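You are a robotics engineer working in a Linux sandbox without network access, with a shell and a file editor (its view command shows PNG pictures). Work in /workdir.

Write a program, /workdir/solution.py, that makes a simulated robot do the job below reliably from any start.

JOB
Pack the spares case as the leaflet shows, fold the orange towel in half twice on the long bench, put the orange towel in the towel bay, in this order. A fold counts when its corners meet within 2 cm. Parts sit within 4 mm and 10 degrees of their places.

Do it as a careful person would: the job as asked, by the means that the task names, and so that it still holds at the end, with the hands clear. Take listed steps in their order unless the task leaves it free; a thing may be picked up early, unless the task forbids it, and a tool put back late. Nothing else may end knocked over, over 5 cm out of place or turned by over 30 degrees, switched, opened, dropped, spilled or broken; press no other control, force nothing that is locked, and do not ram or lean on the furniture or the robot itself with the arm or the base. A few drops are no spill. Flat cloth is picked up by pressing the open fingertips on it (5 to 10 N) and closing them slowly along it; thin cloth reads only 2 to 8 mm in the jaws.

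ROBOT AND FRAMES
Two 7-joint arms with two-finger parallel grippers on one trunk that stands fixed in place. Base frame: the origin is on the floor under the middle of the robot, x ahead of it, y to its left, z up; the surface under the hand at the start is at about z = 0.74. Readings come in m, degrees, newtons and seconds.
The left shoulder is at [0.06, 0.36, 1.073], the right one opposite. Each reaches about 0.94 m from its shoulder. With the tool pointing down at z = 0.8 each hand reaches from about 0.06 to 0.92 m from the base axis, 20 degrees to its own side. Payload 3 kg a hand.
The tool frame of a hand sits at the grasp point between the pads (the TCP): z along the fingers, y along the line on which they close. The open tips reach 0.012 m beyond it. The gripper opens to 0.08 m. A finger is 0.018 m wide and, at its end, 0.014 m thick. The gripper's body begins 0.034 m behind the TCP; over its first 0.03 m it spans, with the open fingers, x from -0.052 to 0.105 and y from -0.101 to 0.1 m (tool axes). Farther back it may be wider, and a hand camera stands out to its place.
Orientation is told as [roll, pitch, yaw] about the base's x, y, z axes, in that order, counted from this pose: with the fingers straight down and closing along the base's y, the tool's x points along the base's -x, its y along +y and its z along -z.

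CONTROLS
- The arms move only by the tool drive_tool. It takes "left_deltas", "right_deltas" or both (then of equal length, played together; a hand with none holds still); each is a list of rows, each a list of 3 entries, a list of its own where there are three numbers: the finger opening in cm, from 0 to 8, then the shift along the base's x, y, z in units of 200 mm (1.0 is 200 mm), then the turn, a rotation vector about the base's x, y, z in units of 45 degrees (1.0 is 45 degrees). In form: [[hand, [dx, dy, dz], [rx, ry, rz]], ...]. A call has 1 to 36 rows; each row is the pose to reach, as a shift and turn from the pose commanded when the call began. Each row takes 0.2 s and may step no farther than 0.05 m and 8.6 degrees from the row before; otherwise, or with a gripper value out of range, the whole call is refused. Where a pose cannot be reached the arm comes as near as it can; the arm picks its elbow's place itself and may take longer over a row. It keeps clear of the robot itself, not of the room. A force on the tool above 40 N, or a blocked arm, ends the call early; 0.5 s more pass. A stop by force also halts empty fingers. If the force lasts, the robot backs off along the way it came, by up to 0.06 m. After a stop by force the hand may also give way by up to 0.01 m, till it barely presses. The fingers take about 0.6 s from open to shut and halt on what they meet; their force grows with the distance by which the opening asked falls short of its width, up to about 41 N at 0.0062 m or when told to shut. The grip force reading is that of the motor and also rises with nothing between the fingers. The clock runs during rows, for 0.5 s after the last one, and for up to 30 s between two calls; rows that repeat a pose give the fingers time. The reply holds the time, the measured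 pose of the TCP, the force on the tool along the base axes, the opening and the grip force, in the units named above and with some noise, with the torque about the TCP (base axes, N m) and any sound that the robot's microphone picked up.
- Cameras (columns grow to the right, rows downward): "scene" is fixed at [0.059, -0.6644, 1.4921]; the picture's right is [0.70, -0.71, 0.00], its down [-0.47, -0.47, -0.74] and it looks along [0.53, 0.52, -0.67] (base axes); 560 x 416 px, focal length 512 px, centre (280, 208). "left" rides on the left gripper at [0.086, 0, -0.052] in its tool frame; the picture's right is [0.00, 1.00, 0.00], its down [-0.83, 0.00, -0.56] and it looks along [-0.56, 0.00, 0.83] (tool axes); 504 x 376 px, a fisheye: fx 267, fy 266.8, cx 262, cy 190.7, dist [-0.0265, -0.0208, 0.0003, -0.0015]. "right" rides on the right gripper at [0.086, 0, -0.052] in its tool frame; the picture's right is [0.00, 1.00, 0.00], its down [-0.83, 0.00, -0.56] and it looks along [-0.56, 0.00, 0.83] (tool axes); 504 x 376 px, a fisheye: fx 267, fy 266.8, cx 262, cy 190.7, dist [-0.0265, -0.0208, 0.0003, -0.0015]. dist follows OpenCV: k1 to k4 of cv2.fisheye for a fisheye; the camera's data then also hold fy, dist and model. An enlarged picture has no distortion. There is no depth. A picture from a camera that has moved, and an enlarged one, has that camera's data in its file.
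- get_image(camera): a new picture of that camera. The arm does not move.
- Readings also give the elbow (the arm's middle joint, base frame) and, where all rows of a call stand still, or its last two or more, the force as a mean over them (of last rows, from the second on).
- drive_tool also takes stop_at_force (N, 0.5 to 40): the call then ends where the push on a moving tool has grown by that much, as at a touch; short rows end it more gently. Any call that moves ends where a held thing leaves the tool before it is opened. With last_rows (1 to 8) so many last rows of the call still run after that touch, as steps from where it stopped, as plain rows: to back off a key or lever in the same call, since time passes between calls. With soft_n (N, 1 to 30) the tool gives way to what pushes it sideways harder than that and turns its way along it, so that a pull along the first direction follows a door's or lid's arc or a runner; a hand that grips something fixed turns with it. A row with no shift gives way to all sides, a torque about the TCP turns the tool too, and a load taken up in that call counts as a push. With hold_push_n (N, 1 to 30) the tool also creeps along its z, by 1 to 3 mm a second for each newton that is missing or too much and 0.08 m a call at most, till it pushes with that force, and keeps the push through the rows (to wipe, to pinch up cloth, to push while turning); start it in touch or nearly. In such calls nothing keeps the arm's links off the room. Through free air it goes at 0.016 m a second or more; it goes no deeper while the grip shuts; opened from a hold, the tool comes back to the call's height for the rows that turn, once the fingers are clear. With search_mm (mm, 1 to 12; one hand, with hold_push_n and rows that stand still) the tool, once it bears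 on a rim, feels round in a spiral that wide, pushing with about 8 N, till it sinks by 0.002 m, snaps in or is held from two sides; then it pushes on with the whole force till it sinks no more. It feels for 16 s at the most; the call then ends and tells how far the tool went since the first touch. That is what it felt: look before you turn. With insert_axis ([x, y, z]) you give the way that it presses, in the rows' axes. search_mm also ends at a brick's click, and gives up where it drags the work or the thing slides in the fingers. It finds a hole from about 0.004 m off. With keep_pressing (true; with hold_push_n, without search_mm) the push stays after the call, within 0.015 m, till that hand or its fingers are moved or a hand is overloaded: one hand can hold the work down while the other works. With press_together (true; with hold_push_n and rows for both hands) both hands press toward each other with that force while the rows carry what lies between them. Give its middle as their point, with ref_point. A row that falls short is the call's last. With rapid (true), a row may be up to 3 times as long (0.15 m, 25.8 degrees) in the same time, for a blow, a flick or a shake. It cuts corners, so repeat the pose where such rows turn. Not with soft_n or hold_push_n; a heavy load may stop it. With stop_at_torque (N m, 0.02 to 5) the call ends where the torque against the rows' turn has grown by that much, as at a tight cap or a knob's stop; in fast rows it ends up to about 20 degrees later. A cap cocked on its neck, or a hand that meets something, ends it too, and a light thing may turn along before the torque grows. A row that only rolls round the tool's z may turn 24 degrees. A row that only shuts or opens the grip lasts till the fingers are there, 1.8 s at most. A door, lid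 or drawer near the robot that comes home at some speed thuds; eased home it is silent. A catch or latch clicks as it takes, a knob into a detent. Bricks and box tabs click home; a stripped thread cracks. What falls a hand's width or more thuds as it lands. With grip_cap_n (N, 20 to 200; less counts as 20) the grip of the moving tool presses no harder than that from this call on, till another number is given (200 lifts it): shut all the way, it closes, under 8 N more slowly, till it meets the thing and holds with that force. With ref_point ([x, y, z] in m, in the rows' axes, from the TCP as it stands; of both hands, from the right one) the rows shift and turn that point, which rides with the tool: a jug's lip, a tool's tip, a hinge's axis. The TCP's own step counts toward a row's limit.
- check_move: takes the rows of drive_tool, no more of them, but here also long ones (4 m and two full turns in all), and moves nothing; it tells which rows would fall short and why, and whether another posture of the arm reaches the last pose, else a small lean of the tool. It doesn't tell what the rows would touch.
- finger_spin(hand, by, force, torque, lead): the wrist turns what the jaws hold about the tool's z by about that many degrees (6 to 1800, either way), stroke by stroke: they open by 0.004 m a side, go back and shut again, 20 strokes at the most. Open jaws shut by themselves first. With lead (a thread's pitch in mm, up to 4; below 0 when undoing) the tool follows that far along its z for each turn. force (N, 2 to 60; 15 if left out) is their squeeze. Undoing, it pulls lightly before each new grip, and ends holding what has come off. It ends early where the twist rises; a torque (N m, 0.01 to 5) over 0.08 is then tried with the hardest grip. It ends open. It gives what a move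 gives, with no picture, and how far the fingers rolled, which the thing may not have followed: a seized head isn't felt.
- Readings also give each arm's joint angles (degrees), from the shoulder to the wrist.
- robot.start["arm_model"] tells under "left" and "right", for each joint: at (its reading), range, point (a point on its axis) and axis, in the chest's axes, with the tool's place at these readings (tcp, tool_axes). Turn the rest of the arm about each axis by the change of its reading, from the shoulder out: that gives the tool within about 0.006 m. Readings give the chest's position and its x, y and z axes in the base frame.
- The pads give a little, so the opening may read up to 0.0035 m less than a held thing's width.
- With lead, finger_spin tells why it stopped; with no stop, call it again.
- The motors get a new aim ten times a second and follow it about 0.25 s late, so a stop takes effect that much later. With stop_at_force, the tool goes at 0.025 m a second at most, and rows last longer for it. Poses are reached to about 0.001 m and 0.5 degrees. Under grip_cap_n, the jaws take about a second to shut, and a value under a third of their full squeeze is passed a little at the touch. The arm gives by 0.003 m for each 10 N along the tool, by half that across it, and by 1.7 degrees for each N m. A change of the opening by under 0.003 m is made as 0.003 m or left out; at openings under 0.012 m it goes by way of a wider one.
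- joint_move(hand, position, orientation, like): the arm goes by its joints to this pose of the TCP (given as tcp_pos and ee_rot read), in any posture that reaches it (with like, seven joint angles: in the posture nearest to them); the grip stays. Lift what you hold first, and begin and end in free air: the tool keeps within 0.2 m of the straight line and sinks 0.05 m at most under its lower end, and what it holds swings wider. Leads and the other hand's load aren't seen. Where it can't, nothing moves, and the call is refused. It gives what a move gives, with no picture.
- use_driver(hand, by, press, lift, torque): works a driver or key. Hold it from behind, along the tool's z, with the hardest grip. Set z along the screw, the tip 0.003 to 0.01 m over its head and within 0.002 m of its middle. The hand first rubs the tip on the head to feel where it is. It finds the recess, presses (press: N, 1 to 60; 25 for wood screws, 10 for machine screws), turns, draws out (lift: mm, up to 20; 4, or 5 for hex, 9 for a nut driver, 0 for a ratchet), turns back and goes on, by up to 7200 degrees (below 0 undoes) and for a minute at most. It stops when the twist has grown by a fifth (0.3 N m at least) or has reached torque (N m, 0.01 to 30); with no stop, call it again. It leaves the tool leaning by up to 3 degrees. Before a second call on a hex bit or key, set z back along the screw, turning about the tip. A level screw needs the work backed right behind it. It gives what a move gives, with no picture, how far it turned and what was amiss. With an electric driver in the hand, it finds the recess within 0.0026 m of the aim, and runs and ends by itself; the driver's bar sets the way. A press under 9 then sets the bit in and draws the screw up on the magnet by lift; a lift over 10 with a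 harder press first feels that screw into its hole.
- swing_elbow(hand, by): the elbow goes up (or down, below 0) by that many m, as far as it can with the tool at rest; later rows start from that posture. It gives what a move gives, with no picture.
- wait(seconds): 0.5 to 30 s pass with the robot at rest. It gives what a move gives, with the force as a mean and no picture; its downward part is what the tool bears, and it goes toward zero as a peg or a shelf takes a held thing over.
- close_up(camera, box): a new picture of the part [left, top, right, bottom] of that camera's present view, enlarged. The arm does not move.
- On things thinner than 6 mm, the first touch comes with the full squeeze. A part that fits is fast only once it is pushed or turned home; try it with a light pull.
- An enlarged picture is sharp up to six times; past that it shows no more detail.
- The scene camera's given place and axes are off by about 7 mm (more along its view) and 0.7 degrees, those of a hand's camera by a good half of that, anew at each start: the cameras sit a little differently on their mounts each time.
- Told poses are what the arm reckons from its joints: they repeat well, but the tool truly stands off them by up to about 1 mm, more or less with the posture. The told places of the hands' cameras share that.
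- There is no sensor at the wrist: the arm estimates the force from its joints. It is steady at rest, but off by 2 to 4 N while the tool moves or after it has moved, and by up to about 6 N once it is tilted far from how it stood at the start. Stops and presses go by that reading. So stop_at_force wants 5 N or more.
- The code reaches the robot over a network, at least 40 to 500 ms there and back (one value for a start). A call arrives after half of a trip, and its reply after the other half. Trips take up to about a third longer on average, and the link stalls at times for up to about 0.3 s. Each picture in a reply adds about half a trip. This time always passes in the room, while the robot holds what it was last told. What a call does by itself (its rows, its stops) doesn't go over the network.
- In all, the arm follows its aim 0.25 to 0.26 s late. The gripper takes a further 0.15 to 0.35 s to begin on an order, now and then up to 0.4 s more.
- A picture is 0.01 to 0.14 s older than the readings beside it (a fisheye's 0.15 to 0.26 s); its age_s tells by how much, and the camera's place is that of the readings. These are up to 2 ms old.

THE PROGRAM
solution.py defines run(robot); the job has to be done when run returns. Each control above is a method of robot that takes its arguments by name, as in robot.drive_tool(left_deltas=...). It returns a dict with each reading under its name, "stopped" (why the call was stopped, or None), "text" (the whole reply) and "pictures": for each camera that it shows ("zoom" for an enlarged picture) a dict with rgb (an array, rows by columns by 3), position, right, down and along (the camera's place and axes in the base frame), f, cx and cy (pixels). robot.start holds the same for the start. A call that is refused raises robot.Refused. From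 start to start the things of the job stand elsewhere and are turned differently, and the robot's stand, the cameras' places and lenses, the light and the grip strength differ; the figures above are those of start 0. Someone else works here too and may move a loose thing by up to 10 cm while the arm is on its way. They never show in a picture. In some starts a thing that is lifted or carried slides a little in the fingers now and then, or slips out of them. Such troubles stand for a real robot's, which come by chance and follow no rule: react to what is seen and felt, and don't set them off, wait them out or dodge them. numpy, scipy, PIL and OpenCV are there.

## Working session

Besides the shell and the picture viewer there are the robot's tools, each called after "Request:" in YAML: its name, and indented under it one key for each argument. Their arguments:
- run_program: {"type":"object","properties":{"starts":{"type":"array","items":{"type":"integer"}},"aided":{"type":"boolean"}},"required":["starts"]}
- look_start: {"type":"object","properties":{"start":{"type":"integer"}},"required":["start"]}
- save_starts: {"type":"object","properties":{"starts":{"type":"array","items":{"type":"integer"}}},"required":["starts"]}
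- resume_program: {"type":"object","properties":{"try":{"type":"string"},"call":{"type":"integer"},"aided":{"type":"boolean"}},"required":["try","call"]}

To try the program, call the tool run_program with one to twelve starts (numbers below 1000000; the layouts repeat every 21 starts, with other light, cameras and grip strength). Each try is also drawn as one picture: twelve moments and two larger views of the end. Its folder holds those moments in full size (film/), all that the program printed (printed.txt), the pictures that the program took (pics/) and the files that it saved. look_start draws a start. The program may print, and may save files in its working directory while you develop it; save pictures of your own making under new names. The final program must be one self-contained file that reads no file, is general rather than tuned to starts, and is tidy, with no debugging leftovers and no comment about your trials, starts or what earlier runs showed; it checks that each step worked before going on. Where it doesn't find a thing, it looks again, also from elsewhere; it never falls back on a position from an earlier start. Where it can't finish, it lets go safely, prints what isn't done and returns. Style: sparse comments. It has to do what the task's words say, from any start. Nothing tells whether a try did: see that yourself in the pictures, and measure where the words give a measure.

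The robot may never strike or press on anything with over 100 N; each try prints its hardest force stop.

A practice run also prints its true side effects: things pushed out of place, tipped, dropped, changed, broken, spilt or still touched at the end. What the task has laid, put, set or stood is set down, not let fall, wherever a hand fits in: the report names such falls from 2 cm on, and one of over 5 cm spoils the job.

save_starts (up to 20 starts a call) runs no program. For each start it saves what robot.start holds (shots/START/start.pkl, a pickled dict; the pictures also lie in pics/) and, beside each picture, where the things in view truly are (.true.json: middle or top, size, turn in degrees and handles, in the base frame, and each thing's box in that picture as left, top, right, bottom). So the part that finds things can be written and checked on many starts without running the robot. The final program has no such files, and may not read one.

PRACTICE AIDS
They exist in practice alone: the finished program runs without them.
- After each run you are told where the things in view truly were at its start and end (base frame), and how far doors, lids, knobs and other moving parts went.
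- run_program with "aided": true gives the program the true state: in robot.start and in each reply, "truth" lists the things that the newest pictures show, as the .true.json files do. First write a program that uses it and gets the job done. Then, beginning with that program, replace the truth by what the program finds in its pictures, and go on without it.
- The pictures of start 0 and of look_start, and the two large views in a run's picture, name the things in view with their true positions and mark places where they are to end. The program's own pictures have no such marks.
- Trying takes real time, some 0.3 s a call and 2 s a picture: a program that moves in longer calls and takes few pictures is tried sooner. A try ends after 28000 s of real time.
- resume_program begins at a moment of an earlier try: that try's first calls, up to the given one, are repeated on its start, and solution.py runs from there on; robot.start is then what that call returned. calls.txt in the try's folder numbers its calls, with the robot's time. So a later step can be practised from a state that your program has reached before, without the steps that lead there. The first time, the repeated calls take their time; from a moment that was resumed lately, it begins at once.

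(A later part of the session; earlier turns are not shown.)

```bash
cd /workdir && cat src/10_edges.py src/12_colours.py src/15_calibrate.py src/20_shapes.py
```

```text
# ---------------------------------------------------------------- fitting outlines to edges

def find_edges(view, image, pixels, normals, reach, signed):
    """For outline points: how far along its normal the nearest strong edge lies (px), and how clear it is (0 to 1)."""
    step = max(reach / 8, 0.7)
    offsets = np.arange(-9, 10) * step
    sideways = normals[:, ::-1] * [1, -1]
    spots = pixels[:, None] + offsets[:, None] * normals[:, None]
    profile = sum(view.sample(image, spots + k * step * sideways[:, None]) for k in (-1, 0, 1)) / 3
    change = profile[:, 2:] - profile[:, :-2]
    if signed:
        strength = np.maximum(change, 0)
    else:
        strength = norm(change) / (0.12 + 0.5 * (profile[:, 2:] + profile[:, :-2]).mean(-1))
    strength = strength * view.sees(spots)[:, 1:-1]
    rank = strength ** 0.7 * np.exp(-0.5 * (offsets[1:-1] / (7 * step)) ** 2)
    peak = (strength[:, 1:-1] >= strength[:, :-2]) & (strength[:, 1:-1] >= strength[:, 2:])
    best = (rank[:, 1:-1] * peak).argmax(1) + 1
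    rows = np.arange(len(best))
    before, top, after = (strength[rows, best + k] for k in (-1, 0, 1))
    shift = np.clip(0.5 * (before - after) / np.minimum(before - 2 * top + after, -1e-6), -0.5, 0.5)
    clear = np.clip((top - 0.02) / (0.06 if signed else 0.16), 0, 1) * peak[rows, best - 1]
    return offsets[best + 1] + shift * step, clear


def snap(x, views, outline, project, reaches, prior, feature=None):
    """Refine parameters until a model's outline lies on the pictures' edges.

    outline(x, view) gives model points and their tangents, project(x, view, points) their pixels, and prior(x)
    residuals in standard deviations. Reaches are in m. Also returns, per view, the share of the outline
    that found its edge and the number of points in sight.
    """
    x = np.array(x, float)
    support = []
    for reach in reaches:
        matches = []
        for view in views:
            points, tangents, distance = outline(x, view)
            pixels = project(x, view, points)
            seen = view.sees(pixels, 4) if len(pixels) else np.zeros(0, bool)
            if seen.sum() < 4:
                continue
            points, pixels = points[seen], pixels[seen]
            normals = unit(project(x, view, points + 1e-4 * tangents[seen]) - pixels)[:, ::-1] * [1, -1]
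            scale = view.focal[0] / distance
            image = feature(view) if feature else view.colour()
            gap, clear = find_edges(view, image, pixels, normals, reach * scale, feature is not None)
            matches.append((view, points, normals, np.sum(pixels * normals, 1) + gap, clear,
                            max(reach * scale / 3, 1.0), max(0.0007 * scale, 1.3)))
        if not matches:
            return x, []

        def residuals(x):
            return np.concatenate([(np.sum(project(x, view, points) * normals, 1) - goal) / soft
                                   for view, points, normals, goal, _, soft, _ in matches])

        clear = np.concatenate([match[4] for match in matches])
        for _ in range(3):
            r, p = residuals(x), prior(x)
            steps = np.eye(len(x)) * 1e-5
            J = np.array([residuals(x + e) - r for e in steps]).T / 1e-5
            P = np.array([prior(x + e) - p for e in steps]).T / 1e-5
            w = 0.3 * clear / (1 + r ** 2) ** 1.5
            x -= np.linalg.solve(J.T @ (J * w[:, None]) + P.T @ P + 1e-3 * np.eye(len(x)), J.T @ (w * r) + P.T @ p)
        support = [(np.mean(clear * (np.abs(np.sum(project(x, view, points) * normals, 1) - goal) < near)), len(goal))
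                   for view, points, normals, goal, clear, _, near in matches]
    return x, support


def mean_support(support):
    return sum(share * count for share, count in support) / max(sum(count for _, count in support), 1)


def rounded_box(half_x, half_y, radius, spacing):
    """Points and tangents, anticlockwise, round a rectangle with rounded corners."""
    points, tangents = [], []
    for k, corner in enumerate(np.array([[1, 1], [-1, 1], [-1, -1], [1, -1]]) * [half_x - radius, half_y - radius]):
        count = max(int(1.57 * radius / spacing), 2)
        t = (k + (np.arange(count) + 0.5) / count) * np.pi / 2
        points += list(corner + radius * np.c_[np.cos(t), np.sin(t)])
        tangents += list(np.c_[-np.sin(t), np.cos(t)])
        out, along = bearing(90 * k + 90)[:2], bearing(90 * k + 180)[:2]
        length = 2 * ((half_y if k % 2 else half_x) - radius)
        count = int(length / spacing)
        points += [corner + radius * out + along * length * (i + 0.5) / count for i in range(count)]
        tangents += [along] * count
    return np.pad(points, ((0, 0), (0, 1))), np.pad(tangents, ((0, 0), (0, 1)))
# ---------------------------------------------------------------- telling materials by their colour

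# Log ratios of red and of blue to green, relative to grey, and log brightness, relative to the bench's wood.
COLOURS = {
    "wood": (0.23, -0.27, 0.0), "grey": (0.0, 0.0, 0.0), "yellow": (0.26, -1.43, -0.2), "towel": (0.55, -0.5, -0.3),
    "brown": (0.25, -0.1, -1.3), "blue": (-0.43, 0.48, -0.3), "orange": (0.66, -0.78, -0.2),
    "green": (-0.73, -0.43, -0.45), "pink": (0.38, 0.07, -0.15), "red": (1.27, -0.11, -0.6),
    "teal": (-0.62, -0.03, -0.2), "brass": (0.22, -0.75, -0.45), "purple": (0.35, 0.64, -0.45),
}


def blur(image, sigma):
    return cv2.GaussianBlur(np.float32(image), (0, 0), sigma)


def ramp(x, low, high):
    return np.clip((x - low) / (high - low), 0, 1)


def wood_tone(tones):
    """The tone of the wood among samples of which it makes up a good part."""
    warm = tones[(tones[:, 0] > 0.05) & (tones[:, 0] - tones[:, 1] > 0.2) & (tones[:, 1] > -0.6)]
    if len(warm) < 0.02 * len(tones) + 10:
        raise Trouble("the bench is not in sight")
    return np.median(warm[warm[:, 0] <= np.percentile(warm[:, 0], 60)], axis=0)


def classify(tone, wood):
    """How likely each colour is at each pixel."""
    u, v, light = (tone[..., k] - float(wood[k] - COLOURS["wood"][k]) for k in range(3))
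    odds = {}
    for name, (cu, cv, brightness) in COLOURS.items():
        depth = float(np.hypot(cu, cv))
        cu, cv = (cu / depth, cv / depth) if depth else (1.0, 0.0)
        along, across = (0.09, 0.05) if name == "wood" else (0.06 + 0.24 * depth, 0.06 + 0.07 * depth)
        spread = 1.2 if name == "grey" else 0.5
        odds[name] = np.exp(-0.5 * (((u * cu + v * cv - depth) / along) ** 2 + ((v * cu - u * cv) / across) ** 2
                                    + ((light - brightness) / spread) ** 2).clip(0, 60)) / (along * across * spread)
    total = sum(odds.values()) + 0.02
    return {name: odd / total for name, odd in odds.items()}
# ---------------------------------------------------------------- calibrating the hand cameras on the fingers

# Straight edges of a finger as its camera sees them: two ends each, in mm, y outward from the pad's face.
FINGER_EDGES = np.array([
    [[7.35, 2.0, 10.4], [7.4, 13.0, 10.45]],
    [[-8.7, 2.0, -5.7], [-8.75, 9.0, -5.8]],
    [[8.35, 9.4, -4.5], [8.3, 9.4, 7.0]],
    [[8.55, 14.45, -4.5], [8.55, 14.35, 7.0]],
    [[-7.35, 8.05, -5.8], [7.65, 8.25, -5.75]],
    [[8.9, 16.5, -7.5], [10.0, 24.55, -21.3]],
    [[-9.3, 10.55, -7.75], [-10.3, 19.45, -22.5]],
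]) / 1000


def finger_outline(view):
    p, R = view.tool
    t = np.linspace(0, 1, 10)[:, None]
    start, run = FINGER_EDGES[:, :1], np.diff(FINGER_EDGES, axis=1)
    points = (start + t * run).reshape(-1, 3) + [0, view.opening / 2, 0]
    tangents = np.repeat(unit(run[:, 0]), len(t), axis=0)
    return np.r_[points, points * [1, -1, 1]] @ R.T + p, np.r_[tangents, tangents * [1, -1, 1]] @ R.T


def fit_mount(views):
    """The error of a camera's told place and axes, and how well the fingers bear it out."""
    shifts = np.array(list(itertools.product(np.arange(-0.012, 0.0121, 0.0012), repeat=3)))
    score = np.zeros(len(shifts))
    for view in views:
        view.remount(np.zeros(6))
        view.hidden[:] = False
        points, tangents = (a[::3] for a in finger_outline(view))
        normals = unit(view.project(points + 1e-4 * tangents) - view.project(points))[:, ::-1] * [1, -1]
        soft = cv2.GaussianBlur(view.colour(), (0, 0), 2.0)
        pixels = view.project(points - (shifts @ view.axes.T)[:, None])
        a, b = view.sample(soft, pixels + 3 * normals), view.sample(soft, pixels - 3 * normals)
        score += np.minimum(norm(a - b) / (0.12 + 0.5 * (a + b).mean(-1)), 0.6).mean(1)

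    def project(x, view, points):
        view.remount(x)
        return view.project(points)

    mount, support = snap(np.r_[shifts[score.argmax()], 0, 0, 0], views,
                          lambda x, view: (*finger_outline(view), 0.105), project,
                          [0.002, 0.0015, 0.001, 0.0007], lambda x: np.r_[x[:3] / 0.004, x[3:] / 0.004])
    return mount, mean_support(support)


def calibrate(rig):
    views = {hand: [] for hand in SIDE}
    for opening in (0.08, 0.045, 0.01):
        rig.set_grip(SIDE, [opening] * 4)
        for hand in SIDE:
            p, R = rig.pose(hand)
            views[hand].append(rig.look(hand, p - 0.008 * R[:, 2], opening / 2 + 0.028))
    rig.set_grip(SIDE, [0.08] * 3)
    for hand in SIDE:
        rig.mount[hand], _ = fit_mount(views[hand])
# ---------------------------------------------------------------- the parts

MATERIALS = ["blue", "orange", "green", "pink", "red", "teal", "brass", "purple", "black", "white", "steel", "hole"]


class Shape:
    """A part turned from a profile of (height, radius, stretch along x, material up to the next row), in mm."""

    def __init__(self, name, pocket, key, profile):
        self.name = name
        self.pocket = np.array(pocket) / 1000
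        self.key = key
        self.materials = [row[3] for row in profile[:-1]]
        self.z, self.r, self.stretch = np.array([row[:3] for row in profile], float).T / 1000
        self.height = self.z.max()
        self.z -= self.height / 2
        self.radius = (self.r + self.stretch).max()
        self.round = not self.stretch.any()
        self.rings = np.array([self.ring(i, np.radians(np.arange(7.5, 360, 15))) for i in range(len(self.z))])
        self.levels = np.linspace(-self.height / 2, self.height / 2, 140)
        rising = self.z + 1e-9 * np.arange(len(self.z))
        self.widths = [np.interp(self.levels.clip(rising[0] + 1e-5, rising[-1] - 1e-5), rising, w)
                       for w in (self.r, self.stretch)]
        self.skin = np.concatenate([self.level_ring(z) for z in np.linspace(-0.5, 0.5, int(self.height / 0.006) + 2)
                                    * self.height] + [self.rings[self.r.argmax(), ::2], [[0, 0, self.height / 2]]])
        self.dots, self.normals, self.kinds = self.surface()

    def ring(self, i, t):
        c = np.cos(t)
        return np.c_[np.sign(c) * self.stretch[i] + self.r[i] * c, self.r[i] * np.sin(t), np.full(len(t), self.z[i])]

    def width_at(self, z):
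        return [np.interp(z, self.levels, w) for w in self.widths]

    def depth(self, axes):
        """How far the shape reaches below its middle in some axes."""
        return -(self.rings.reshape(-1, 3) @ axes[2]).min()

    def level_ring(self, z):
        r, stretch = self.width_at(z)
        t = np.radians(np.arange(15, 360, 30))
        return np.c_[np.sign(np.cos(t)) * stretch + r * np.cos(t), r * np.sin(t), np.full(len(t), z)]

    def holds(self, points, margin=0.0):
        r, stretch = self.width_at(points[..., 2])
        off = np.hypot(np.maximum(np.abs(points[..., 0]) - stretch, 0), points[..., 1])
        return (np.abs(points[..., 2]) < self.height / 2 + margin) & (off < r + margin)

    def facing(self, i, t, eye):
        """Positive where the band above row i faces the eye."""
        dz, dr, ds = (w[i + 1] - w[i] for w in (self.z, self.r, self.stretch))
        normals = np.c_[np.cos(t) * dz, np.sin(t) * dz, -dr - np.abs(np.cos(t)) * ds]
        return np.sum(unit(normals) * unit(eye - self.ring(i, t)), 1)

    def outline(self, eye):
        """Points and tangents of the edges that show from an eye, all in the part's own frame."""
        points, tangents = [], []
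        fine = np.radians(np.arange(1.0, 362, 2))
        for i, material in enumerate(self.materials):
            if material == "lug":
                break
            length = self.z[i + 1] - self.z[i]
            if length > 0.002:
                front = self.facing(i, fine, eye) > 0
                t = fine[:-1][front[1:] != front[:-1]] + np.radians(1)
                count = int(length / 0.0015)
                for a, b in zip(self.ring(i, t), self.ring(i + 1, t)):
                    points.append(a + (b - a) * (np.arange(count)[:, None] + 0.5) / count)
                    tangents.append(np.tile(unit(b - a), (count, 1)))
        for i in range(1, len(self.materials)):
            below, above = self.materials[i - 1:i + 1]
            if below == "lug":
                break
            count = int(np.pi * self.r[i] / 0.003) * 4
            t = (np.arange(count) + 0.5) * 2 * np.pi / count
            ring, along = self.ring(i, t), np.c_[-np.sin(t), np.cos(t), 0 * t]
            if self.stretch[i]:
                side = np.tile(np.linspace(-0.9, 0.9, 10) * self.stretch[i], 2)
                t = np.r_[t, np.repeat([np.pi / 2, -np.pi / 2], 10)]
                ring = np.r_[ring, np.c_[side, self.r[i] * np.sin(t[count:]), np.full(20, self.z[i])]]
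                along = np.r_[along, np.tile([1.0, 0, 0], (20, 1))]
            lower, upper = self.facing(i - 1, t, eye) > 0, self.facing(i, t, eye) > 0
            shown = (lower != upper) | (lower & (below != above) & (above != "lug"))
            points.append(ring[shown])
            tangents.append(along[shown])
        points, tangents = np.concatenate(points), np.concatenate(tangents)
        ray = points[:, None] + unit(eye - points)[:, None] * np.arange(0.001, 0.06, 0.0015)[:, None]
        free = ~self.holds(ray, -0.0003).any(1)
        return points[free], tangents[free]

    def surface(self):
        """Sample points with their normals (as long as the area they stand for) and their materials."""
        spacing = np.sqrt(self.radius * (self.height + self.radius)) / 6.5
        points, normals, kinds = [], [], []
        for i, material in enumerate(self.materials):
            dz, dr, ds = (w[i + 1] - w[i] for w in (self.z, self.r, self.stretch))
            rows = max(round(np.hypot(dz, dr) / spacing), 1)
            for row, share in enumerate((np.arange(rows) + 0.5) / rows):
                r, stretch = self.r[i] + share * dr, self.stretch[i] + share * ds
                count = max(round((2 * np.pi * r + 4 * stretch) / spacing), 3)
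                t = (np.arange(count) + row / 2) * 2 * np.pi / count
                points.append(np.c_[(r + stretch) * np.cos(t), r * np.sin(t), np.full(count, self.z[i] + share * dz)])
                normals.append(np.c_[dz * r * np.cos(t), dz * (r + stretch) * np.sin(t),
                                     np.full(count, -dr * (r + stretch / 2))] * 2 * np.pi / count / rows)
                kinds += [self.key if material == "lug" else material] * count
                if material == "lug" and dz:
                    normals[-1] *= np.abs(np.cos(t))[:, None] > 0.7
        return np.concatenate(points), np.concatenate(normals), np.array([MATERIALS.index(kind) for kind in kinds])


def turned(*rows):
    return [(z, r, 0, material) for z, r, material in rows]


# The leaflet's steps 2 to 4, with each part's pocket in the case's frame (x, y, half width; mm).
STEPS = [[
    Shape("line spool", (60, -41, 22.2), "blue", turned(
        (0, 0, "hole"), (0, 9, "blue"), (0, 20.5, "blue"), (3, 20.5, "blue"), (3, 17.5, "white"), (23, 17.5, "blue"),
        (23, 20.5, "blue"), (26, 20.5, "blue"), (26, 9, "hole"), (26, 0, None))),
    Shape("seal pot", (0, -41, 17), "orange", turned(
        (0, 0, "white"), (0, 15, "white"), (30.5, 15, "orange"), (30.5, 15.5, "orange"), (40, 15.5, "orange"),
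        (40, 0, None))),
    Shape("grease pot", (-62, -41, 21), "green", turned(
        (0, 0, "white"), (0, 19, "white"), (22.5, 19, "green"), (22.5, 19.5, "green"), (32, 19.5, "green"),
        (32, 0, None))),
], [
    Shape("mouthpiece", (-58, -97, 9.5), "pink", [
        (0, 0, 6.5, "hole"), (0, 5, 6.5, "pink"), (0, 7.5, 6.5, "pink"), (20, 7.5, 6.5, "pink"),
        (28, 11.5, 13, "pink"), (30, 11.5, 13, "lug"), (30, 3, 18, "lug"), (39, 3, 18, "lug"), (39, 0, 18, None)]),
    Shape("marker beacon", (62, -97, 12.5), "red", turned(
        (0, 0, "black"), (0, 11, "black"), (38, 11, "steel"), (44, 11, "steel"), (44, 10, "red"), (54, 9.5, "red"),
        (61, 5.5, "red"), (62, 0, None))),
    Shape("defog bottle", (6, -97, 15.3), "teal", turned(
        (0, 0, "teal"), (0, 12, "teal"), (1.5, 13.5, "teal"), (48, 13.5, "teal"), (55, 7, "white"), (55, 8, "white"),
        (69, 8, "white"), (69, 0, None))),
], [
    Shape("valve insert", (25, -145, 12.6), "brass", turned(
        (0, 0, "hole"), (0, 4.5, "brass"), (0, 9.5, "brass"), (1.5, 10.7, "brass"), (24, 10.7, "brass"), (24, 8.8, "black"),
        (24, 6.5, "brass"), (24, 4.4, "hole"), (24, 0, None))),
    Shape("valve stopper", (-25, -145, 12.6), "black", turned(
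        (0, 0, "black"), (0, 10.5, "black"), (15, 10.5, "black"), (15, 14.3, "black"), (30, 14.3, "black"),
        (30, 0, None))),
    Shape("inflator nipple", (68, -145, 9.2), "steel", turned(
        (0, 0, "steel"), (0, 5, "steel"), (9, 5, "steel"), (9, 7.7, "steel"), (27.5, 7.7, "steel"), (29, 4.4, "steel"),
        (43, 4.2, "steel"), (43, 1.8, "hole"), (43, 0, None))),
    Shape("torch battery", (-68, -145, 10.5), "purple", turned(
        (0, 0, "hole"), (0, 6, "purple"), (0, 9, "purple"), (64.5, 9, "purple"), (64.5, 5.5, "hole"),
        (64.5, 0, None))),
]]
SHAPES = [shape for step in STEPS for shape in step]


class Part:
    """A shape at a pose: its middle and its axes."""

    def __init__(self, shape, centre, axes):
        self.shape, self.centre, self.axes = shape, np.array(centre, float), axes
        self.axis = axes[:, 2]
        self.support = 0.0

    def world(self, points):
        return points @ self.axes.T + self.centre

    def local(self, points):
        return (points - self.centre) @ self.axes

    def skin(self):
        return self.world(self.shape.skin)

    def bottom(self):
        return self.centre[2] - self.shape.depth(self.axes)

    def tilt(self):
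        return angle(self.axis, UP)

    def moved(self, x):
        return Part(self.shape, self.centre + x[:3], turn(x[3:6]) @ self.axes)

    def carried(self, source, target):
        """The part after the frame that holds it has gone from one pose to another."""
        change = target[1] @ source[1].T
        return Part(self.shape, target[0] + change @ (self.centre - source[0]), change @ self.axes)


def snap_part(part, views, reaches, prior=None):
    """Fit a part to the edges in views; prior(part) gives further residuals."""
    def outline(x, view):
        return *part.shape.outline(part.moved(x).local(view.eye)), norm(view.eye - part.centre)

    def held_back(x):
        return np.r_[x[:3] / 0.02, x[3:] / 0.5, prior(part.moved(x)) if prior else []]

    x, support = snap(np.zeros(6), views, outline, lambda x, view, points: view.project(part.moved(x).world(points)),
                      reaches, held_back)
    found = part.moved(x)
    found.support = mean_support(support)
    return found
```

```bash
cd /workdir && cat src/30_site.py src/35_survey.py src/40_finding.py
```

```text
# ---------------------------------------------------------------- the bench and what stands on it

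BENCH_HALF, BOARD_HALF, CASE_HALF, LEAFLET_HALF = (0.95, 0.399), (0.08, 0.155), (0.098, 0.176), (0.21, 0.095)
BOARD_TOP, FLOOR, FOAM, RIM = BENCH + 0.008, BENCH + 0.005, BENCH + 0.017, BENCH + 0.03
BAY, FOAM_MIDDLE = np.array([0, 0.082, FLOOR]), np.array([0, -0.091, 0])


class Slab:
    """A rectangle on the bench; its own frame keeps the base frame's heights."""

    def __init__(self, centre, yaw, half):
        self.centre, self.yaw, self.half = at(centre, 0), yaw, np.array(half)
        self.axes = spin(yaw)

    def world(self, points):
        return np.asarray(points) @ self.axes.T + self.centre

    def local(self, points):
        return (points - self.centre) @ self.axes

    def distance(self, points):
        d = np.abs(self.local(points)[..., :2]) - self.half
        return norm(np.maximum(d, 0)) + np.minimum(d.max(-1), 0)

    def corners(self, z):
        return self.world(box_corners([*-self.half, z], [*self.half, z]))

    def border(self, z, spacing=0.008):
        return self.world(rounded_box(*self.half, 0.002, spacing)[0] + z * UP)


class Site:
    """Where things are. The case's y points to its towel bay, the bench's and the leaflet's away from the robot."""

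    def __init__(self, bench, board, case, leaflet, wood):
        self.bench, self.board, self.case, self.leaflet, self.wood = bench, board, case, leaflet, wood
        self.parts = {}
        self.towel = np.zeros((0, 3))

    def seat(self, shape):
        """A shape in its pocket."""
        return Part(shape, self.case.world(at(shape.pocket, FLOOR + shape.height / 2)), self.case.axes)

    def leaflet_face(self):
        return self.leaflet.world([[x, -0.095 + 0.134 * t, BENCH + 0.265 * t]
                                   for x in np.linspace(-0.21, 0.21, 22) for t in np.linspace(0, 1, 16)])

    def leaflet_hull(self):
        return self.leaflet.world([[x, y, z] for x in (-0.225, 0.225)
                                   for y, z in ((-0.105, BENCH), (0.11, BENCH), (0.04, BENCH + 0.28))])

    def obstacles(self, without=None):
        divider = [[x, -0.009, RIM] for x in np.arange(-0.09, 0.1, 0.008)]
        points = [self.case.border(RIM), self.case.border(RIM - 0.012), self.case.world(divider)]
        if self.leaflet:
            points.append(self.leaflet_face())
        return np.concatenate(points + [part.skin() for shape, part in self.parts.items() if shape is not without])

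    def room(self, points):
        """The distance to the nearest thing that stands on the bench, or to its edge."""
        slabs = [slab.distance(points) for slab in (self.board, self.case, self.leaflet) if slab]
        return np.min(slabs + [-self.bench.distance(points)], axis=0)

    def spots(self, spacing=0.015):
        """A grid of free points on the bench in front of the robot."""
        grid = np.array([[x, y, BENCH] for x in np.arange(0.3, 0.85, spacing) for y in np.arange(-0.4, 0.3, spacing)])
        return grid[self.room(grid) > 0.03]
# ---------------------------------------------------------------- surveying the bench

class Mosaic:
    """The colours on the bench's plane, gathered from wide pictures."""
    CELL = 0.005

    def __init__(self, views):
        x, y = np.meshgrid(np.arange(0, 1.3, self.CELL), np.arange(-1.1, 0.9, self.CELL), indexing="ij")
        self.points = np.dstack([x, y, np.full(x.shape, BENCH + 0.006)])
        self.maps, self.wood, total = dict.fromkeys(COLOURS, 0), {}, 1e-6
        for view in views:
            pixels = view.project(self.points)
            seen, tone = view.sees(pixels), view.sample(view.tone(), pixels)
            weight = np.float32(seen * (0.4 / norm(self.points - view.eye)) ** 6)
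            wood = self.wood[view.hand] = wood_tone(tone[seen & (norm(self.points - [0.6, -0.15, BENCH]) < 0.45)])
            for name, share in classify(tone, wood).items():
                self.maps[name] = self.maps[name] + weight * share
            total = total + weight
        self.seen = np.float32(total > 1e-3)
        self.maps = {name: share / total * self.seen for name, share in self.maps.items()}

    def best_place(self, half, yaws, pattern, allowed=True):
        """The slab on which a pattern, pairs of a map and its weights at local points, scores best; and its score."""
        cell = 2 * self.CELL
        steps = np.arange(-int(norm(np.array(half)) / cell) - 5, int(norm(np.array(half)) / cell) + 6) * cell
        grid, best = np.dstack([*np.meshgrid(steps, steps, indexing="ij"), np.zeros((len(steps),) * 2)]), (-np.inf,)
        for yaw in yaws:
            slab, score, mass = Slab([0, 0], yaw, half), 0, 0
            for image, weights in pattern(slab.local(grid), slab.distance(grid)):
                score += cv2.filter2D(blur(image, 1)[::2, ::2], -1, np.float32(weights), borderType=cv2.BORDER_CONSTANT)
                mass += np.abs(weights).sum()
            score = np.where(np.broadcast_to(allowed, self.seen.shape)[::2, ::2], score / mass, -1)
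            best = max(best, (score.max(), yaw, score.argmax()))
        return Slab(self.points[::2, ::2].reshape(-1, 3)[best[2]], best[1], half), best[0]

    def sign(self, *names):
        return 2 * sum(self.maps[name] for name in names) - self.seen


def band(d, low, high):
    return 1.0 * ((d > low) & (d < high))


def snap_slab(slab, views, outline, reaches, feature=None, mount=None):
    """Fit a slab to its edges, and how well it fits. Given the camera's mount, refine that too, in place."""
    def placed(x):
        return Slab(slab.centre[:2] + x[:2], slab.yaw + np.degrees(x[2]), slab.half)

    def edges(x, view):
        return *outline(placed(x).local(view.eye)), view.eye[2] - BENCH + 0.03

    def project(x, view, points):
        if mount is not None:
            view.remount(mount + x[3:])
        return view.project(placed(x).world(points))

    def prior(x):
        if mount is None:
            return x / 0.03
        fingers = (views[0].tool[0] - views[0].told[0]) @ views[0].told[1]
        return np.r_[x[:3] / 0.03, (x[3:6] + np.cross(x[6:], fingers)) / 0.0004, x[6:] / 0.006]

    x, support = snap(np.zeros(3 if mount is None else 9), views, edges, project, reaches, prior, feature)
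    if mount is not None:
        mount += x[3:]
        for view in views:
            view.remount(mount)
    return placed(x), mean_support(support)


def rectangle(half, z):
    points, tangents = rounded_box(*half, 0.002, 0.008)
    return lambda eye: (points + z * UP, tangents)


def yellowness(view):
    return np.ascontiguousarray(view.colour()[..., :2].mean(-1) - view.colour()[..., 2])


def foam_edges(empty):
    """The edges between the dark foam and the yellow case that show from an eye: in the empty pockets and round it."""
    def outline(eye):
        points, tangents = rounded_box(0.094, 0.08, 0.008, 0.004)
        facing = np.cross(tangents, unit((eye - points - FOAM_MIDDLE) * [1, 1, 0]))[:, 2]
        shown = (np.abs(tangents).max(1) > 0.999) & (np.abs(facing) > 0.1)
        found = [((points + FOAM_MIDDLE + np.where(facing > 0, FOAM, RIM)[:, None] * UP)[shown], -tangents[shown])]
        for shape in empty:
            middle, half = at(shape.pocket, 0), shape.pocket[2] + np.array([shape.stretch[0], 0])
            points, tangents = rounded_box(*half, half[1] if shape.round else 0.003, 0.002)
            far = np.cross(tangents, eye - points - middle)[:, 2] > 0
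            points = points + middle + np.where(far, FLOOR, FOAM)[:, None] * UP
            other, rim = (points + (eye - points) * ((z - points[:, 2]) / (eye - points)[:, 2])[:, None]
                          for z in (np.where(far, FOAM, FLOOR), RIM))
            shown = (norm((other - middle)[:, :2] / (half - 0.001)) < 1) & (
                np.abs(rim - FOAM_MIDDLE)[:, :2] < [0.092, 0.078]).all(1)
            found.append((points[shown], tangents[shown]))
        return tuple(np.concatenate(column) for column in zip(*found))
    return outline


def offsets(reach, count):
    steps = np.linspace(-reach, reach, count)
    return np.array([[x, y, 0] for x in steps for y in steps])


def fit_case(case, views, empty, reach, mount=None):
    """Search round a rough place of the case for its pockets and fit it to them."""
    outline, shifts, options = foam_edges(empty), offsets(reach, 2 * int(reach / 0.003) + 1), []
    edges = [(view, blur(yellowness(view), 2), *outline(case.local(view.eye))) for view in views]
    for yaw in case.yaw + np.linspace(-250, 250, 9) * reach:
        slab, score = Slab(case.world(FOAM_MIDDLE) - spin(yaw) @ FOAM_MIDDLE, yaw, CASE_HALF), 0
        for view, image, points, tangents in edges:
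            for side in (1, -1):
                beside = slab.world(points + side * 0.0025 * np.cross(UP, tangents))[::3]
                score += side * view.sample(image, view.project(beside + shifts[:, None])).sum(1)
        options.append((score.max(), Slab(slab.centre + shifts[score.argmax()], yaw, CASE_HALF)))
    rough = max(options, key=lambda option: option[0])[1]
    return snap_slab(rough, views, outline, [0.005, 0.003, 0.002, 0.0015], yellowness, mount)


def find_case(mosaic, bench):
    outside = bench.distance(mosaic.points) > 0
    yellow, grey = mosaic.sign("yellow", "brass"), np.where(outside, -1, mosaic.sign("grey", "brown"))
    case, score = mosaic.best_place(CASE_HALF, range(0, 360, 4), lambda p, d: [
        (yellow, band(d, -1, 0) * ((p[..., 1] > -0.01) | (d > -0.008)) - band(d, 0.008, 0.04)),
        (grey, 0.7 * band(d, -1, -0.008) * (p[..., 1] < -0.01))])
    return case if score > 0.45 else None


def find_site(views):
    """The bench, the board, the case, the leaflet and the towel, as far as wide pictures tell."""
    mosaic = Mosaic(views)
    wood, grey = mosaic.sign("wood"), mosaic.sign("grey")
    corner, _ = mosaic.best_place((0.4, BENCH_HALF[1]), range(-150, -29, 2), lambda p, d: [
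        (wood, (band(d, -0.03, 0) - band(d, 0, 0.03)) * (p[..., 0] < 0.36) * (p[..., 1] < 0.3))])
    bench = Slab(corner.world([BENCH_HALF[0] - 0.4, 0, 0]), corner.yaw, BENCH_HALF)
    points, tangents = rounded_box(*BENCH_HALF, 0.002, 0.01)
    near = (points[:, 0] < 0) & (points[:, 1] < 0.2)
    bench, _ = snap_slab(bench, views, lambda eye: (points[near] + BENCH * UP, tangents[near]), [0.02, 0.01, 0.006])
    inside = bench.distance(mosaic.points) < 0
    board, score = mosaic.best_place(BOARD_HALF, range(0, 180, 3), lambda p, d: [
        (grey * inside, band(d, -1, 0)), (wood * inside, 1.5 * band(d, 0, 0.025))], inside)
    case = find_case(mosaic, bench)
    if score < 0.45 or not case:
        raise Trouble("the board or the case is not in sight")
    board, _ = snap_slab(board, views, rectangle(BOARD_HALF, BOARD_TOP), [0.012, 0.006, 0.004])
    free = inside & (board.distance(mosaic.points) > 0.03) & (case.distance(mosaic.points) > 0.03)
    leaflet, score = mosaic.best_place(LEAFLET_HALF, bench.yaw + np.arange(-45, 46, 3), lambda p, d: [
        (wood * free, (band(d, 0, 0.03) - band(d, -0.03, 0)) * (p[..., 1] < -0.06))], free)
    site = Site(bench, board, case, leaflet if score > 0.4 else None, mosaic.wood)
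    orange = (mosaic.maps["towel"] + mosaic.maps["orange"] > 0.5) & inside
    labels, _ = ndimage.label(ndimage.binary_opening(orange, iterations=2))
    sizes = np.bincount(labels.ravel())[1:] * mosaic.CELL ** 2
    if sizes.max(initial=0) < 0.004:
        raise Trouble("the towel is not in sight")
    site.towel = mosaic.points[labels == 1 + sizes.argmax()]
    return site


def overview(rig):
    """Wide pictures of the bench from both hands."""
    views = []
    for x, y, pitch in ((0.44, 0.28, 20), (0.52, 0.2, -4)):
        rig.go({hand: [rig.over(hand), (np.array([x, y * side - 0.06, 1.15]), tool(0, pitch))]
                for hand, side in SIDE.items()}, rest=2)
        views += [rig.look(hand) for hand in SIDE]
    return views


def circle(rig, hand, middle, distance, targets, radius):
    """Enlarged pictures of some targets from three sides of a point."""
    rig.park(OTHER[hand])
    views, yaw = [], heading(middle - SHOULDER[hand])
    for side in (-85, 0, 85)[::SIDE[hand]]:
        eye = middle + distance * (0.92 * UP - 0.42 * bearing(yaw + side))
        rig.face(hand, eye, middle, yaw + side)
        views += [rig.look(hand, target, radius) for target in targets]
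    return views
# ---------------------------------------------------------------- finding the parts

def weigh(view, site):
    """Give a view its evidence: for each pixel and material, from -1 (bare background) to 1 (that material)."""
    tone, floor = view.tone(), view.on_plane(BENCH)
    bench = site.bench.distance(floor) < -0.003
    top = site.board.distance(view.on_plane(BOARD_TOP))
    board = top < 0.001
    case = view.cover(site.case.border(BENCH, 0.05), site.case.border(RIM + 0.003, 0.05))
    leaflet = view.cover(*[site.leaflet_hull()] if site.leaflet else [])
    bare = bench & ~(case | leaflet | view.hidden)
    samples = (tone - board[..., None] * np.float32([-0.23, 0.27, 0.33]))[::4, ::4][bare[::4, ::4]]
    wood = site.wood[view.hand]
    samples = samples[norm(samples[:, :2] - wood[:2]) < 0.12]
    if len(samples) > 1000:
        wood = np.median(samples, axis=0)
    odds, light = classify(tone, wood), tone[..., 2] - float(wood[2])
    scale = view.focal[0] / norm(floor[view.shape[0] // 2, view.shape[1] // 2] - view.eye)
    rough = ramp(np.sqrt(blur((light - blur(light, 0.002 * scale)) ** 2, 0.0012 * scale)), 0.03, 0.07)
    orange = odds["orange"] + odds["towel"]
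    labels, _ = ndimage.label(orange > 0.5)
    towel = (labels > 0) & (np.bincount(labels.ravel())[labels] > 0.002 * scale ** 2)
    grey, dark = odds["grey"] + odds["brown"] * ramp(-light, 0.6, 1.0), ramp(-light, 0.3, 0.6)
    odds.update(orange=orange, black=grey * dark, white=grey * ramp(light, -0.45, -0.1), steel=grey * np.where(top > 0.005, 1, rough * (top < -0.005)))
    plain = grey * (1 - rough) * ramp(light, -0.35, 0)
    background = np.select(
        [towel, case, board, bench],
        [orange, odds["yellow"] + 0.7 * odds["brass"] + odds["black"], plain, odds["wood"] + 0.5 * plain],
        odds["wood"] + odds["brown"] + odds["grey"])
    evidence = np.dstack([odds[name] - background if name != "hole" else 0 * light for name in MATERIALS])
    view.evidence = np.pad(np.float32(evidence * ~(leaflet | view.hidden)[..., None])[1:-1, 1:-1], ((1, 1), (1, 1), (0, 0)))
    view.scale = scale
    soft = blur(view.colour(), max(0.0004 * scale, 0.6))
    dy, dx = np.gradient(soft, axis=(0, 1)) / (0.12 + soft.mean(-1, keepdims=True))
    doubled = np.dstack([(dx ** 2 - dy ** 2).sum(-1), (2 * dx * dy).sum(-1)])
    view.edges = np.float32(doubled / (norm(doubled)[..., None] + 0.03 ** 2) * ~view.hidden[..., None])


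def match(shape, centres, postures, views):
    """How well the colours bear out the shape, for each of its postures (rows) at each of their centres."""
    score, middle, weights = 0, centres.reshape(-1, 3).mean(0), 1e-6
    for view in views:
        if view.sees(view.project(middle[None]))[0]:
            areas = np.maximum(unit(view.eye - middle) @ postures @ shape.normals.T, 0)
            front = np.argsort(-areas, axis=1)[:, :len(shape.dots) // 2]
            dots = view.project(middle + np.einsum("nij,nkj->nki", postures, shape.dots[front]))
            shifts = view.project(centres) - view.project(middle)
            u, v = (np.int32(np.clip(dots[:, None, :, k] + shifts[..., k, None] + 0.5, 0, view.shape[1 - k] - 1))
                    for k in (0, 1))
            evidence = view.evidence[v, u, shape.kinds[front][:, None]]
            score += np.einsum("nck,nk->nc", evidence, np.take_along_axis(areas, front, 1)) * view.scale
            weights += view.scale
    return score / weights / (norm(shape.normals).sum() / 4) + np.zeros(centres.shape[:2])


def contour(part, views, shifts=np.zeros((1, 3))):
    """How well the pictures' edges run along the part's outline, from -1 to 1, for some shifts of the part."""
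    score, count = np.zeros(len(shifts)), 30
    for view in views:
        points, tangents = part.shape.outline(part.local(view.eye))
        pixels = view.project(part.world(points))
        seen = view.sees(pixels)
        if seen.any():
            x, y = unit(view.project(part.world(points + 1e-4 * tangents)) - pixels)[seen].T
            moved = pixels[seen] + (view.project(part.centre + shifts) - view.project(part.centre))[:, None]
            score += (view.sample(view.edges, moved) * np.c_[y ** 2 - x ** 2, -2 * x * y]).sum((1, 2))
            count += seen.sum()
    return score / count


class Rest:
    """One way for a shape to rest: how likely it is, the height under it, its postures and what else must hold."""

    def __init__(self, odds, level, postures, rule=lambda part: [], give=0.002):
        self.odds, self.level, self.postures, self.rule, self.give = odds, level, np.array(postures), rule, give

    def prior(self, part):
        return np.r_[(part.bottom() - self.level) / self.give, self.rule(part)]


def rests(shape, spot, site):
    standing = [spin(yaw) for yaw in ([0] if shape.round else range(0, 180, 15))]
    inverted = [R @ lean(180) for R in standing]
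    lying = [[spin(yaw) @ lean(90) @ spin(90) for yaw in range(first, first + 180, 15)] for first in (0, 180)]
    edge, found = site.board.distance(spot), []

    def plumb(part):
        astray = site.board.distance(part.centre) * (1 if part.bottom() > BENCH + 0.004 else -1)
        return np.r_[part.axis[:2] / 0.01, max(astray, 0) / 0.002]

    def propped(part):
        foot = part.world(-shape.height / 2 * UP)
        return [np.cross(out, part.axis)[2] / 0.1,
                (at(foot - site.board.distance(foot) * out, BOARD_TOP) - foot) @ part.axis / 0.001]

    for level in [BENCH] * int(edge > -0.02) + [BOARD_TOP] * int(edge < 0.02):
        aside = 0.1 * (level > BENCH)
        found += [Rest(0, level, standing, plumb), Rest(-0.1 - aside, level, inverted, plumb)]
        found += [Rest(-0.05 - aside, level, half, lambda part: [part.axis[2] / 0.15]) for half in lying]
    if abs(edge) < 0.035 and shape.r[:3].max() > 0.012:
        out = unit([site.board.distance(spot + step) - edge for step in np.eye(3) * 1e-3])
        found.append(Rest(-0.06, BENCH, [turn(np.radians(18) * np.cross(UP, out)) @ R for R in standing], propped))
    if site.case.distance(spot) < 0.01 or norm(site.towel - spot).min(initial=1) < 0.05:
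        leaning = [turn(np.radians(30) * bearing(yaw)) @ R for yaw in range(0, 360, 45) for R in standing[::2]]
        found += [Rest(-0.12, level, postures, give=0.008) for level in (FLOOR, FOAM, RIM + 0.005)
                  for postures in (standing + leaning, inverted, *lying)]
    return found


def clues(shape, site, views, middle, reach, count):
    """Places where the views agree on the shape's telling colour."""
    steps = np.arange(-reach, reach, 0.004)
    grid = np.stack(np.meshgrid(middle[0] + steps, middle[1] + steps, BENCH + np.arange(0.008, 0.075, 0.011)), -1)
    total, sights = 0, 0
    for view in views:
        pixels = view.project(grid)
        image = blur(view.evidence[..., MATERIALS.index(shape.key)].clip(0, 1), 0.004 * view.scale)
        total += view.sample(image, pixels.reshape(len(steps), -1, 2)).reshape(grid.shape[:3])
        sights += view.sees(pixels.reshape(len(steps), -1, 2)).reshape(grid.shape[:3])
    mean = total / np.maximum(sights, min(len(views), 2.5)) * (site.bench.distance(grid) < 0.03)
    peaks = (mean == ndimage.maximum_filter(mean, (9, 9, 13))) & (mean > max(0.12, 0.3 * mean.max()))
    return grid[peaks][np.argsort(-mean[peaks])[:count]]


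def guess(shape, clue, rest, views):
    """The pose at rest that has the shape's telling colour near a clue and matches best."""
    key = shape.dots[shape.kinds == MATERIALS.index(shape.key)].mean(0)
    heights = np.array([shape.depth(axes) for axes in rest.postures])
    centres = (clue - rest.postures @ key) * [1, 1, 0] + (rest.level + heights)[:, None] * UP
    for reach, count in ((max(0.012, 0.35 * shape.height), 7), (0.004, 5)):
        options = centres[:, None] + offsets(reach, count)
        score = match(shape, options, rest.postures, views)
        centres = options[np.arange(len(options)), score.argmax(1)]
    best = score.max(1).argmax()
    part = Part(shape, centres[best], rest.postures[best])
    shifts = offsets(0.024, 41) if shape.key == "steel" else offsets(0.005, 11)
    score = contour(part, views, shifts) + 0.4 * match(shape, part.centre + shifts[None], part.axes[None], views)[0]
    return score.max() + rest.odds, part.moved(np.r_[shifts[score.argmax()], 0, 0, 0])


def settle(part, rest, views, reaches):
    part = snap_part(part, views, reaches, rest.prior)
    part.rest, part.match = rest, match(part.shape, part.centre[None, None], part.axes[None], views)[0, 0]
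    part.contour = contour(part, views)[0]
    part.score = part.contour + 0.4 * part.match + rest.odds - 0.01 * norm(rest.prior(part)) ** 2
    return part


def find_part(shape, site, views, middle, reach):
    """The best pose of a shape near a point, or None."""
    many = 3 if shape.key == "steel" else 1
    options = [(*guess(shape, clue, rest, views), rest) for clue in clues(shape, site, views, middle, reach, 4 * many)
               for rest in rests(shape, clue, site)]
    options.sort(key=lambda option: -option[0])
    parts = [settle(part, rest, views, [0.004, 0.002, 0.0015])
             for score, part, rest in options[:5] if score > options[0][0] - 0.3]
    return max(parts, key=lambda part: part.score, default=None)


def explain(part, views):
    """Take the evidence that a found part accounts for away from the others."""
    for view in views:
        area = blur(view.cover(part.world(part.shape.rings.reshape(-1, 3))), 0.002 * view.scale) > 0.08
        view.evidence[area] = np.minimum(view.evidence[area], 0)
```

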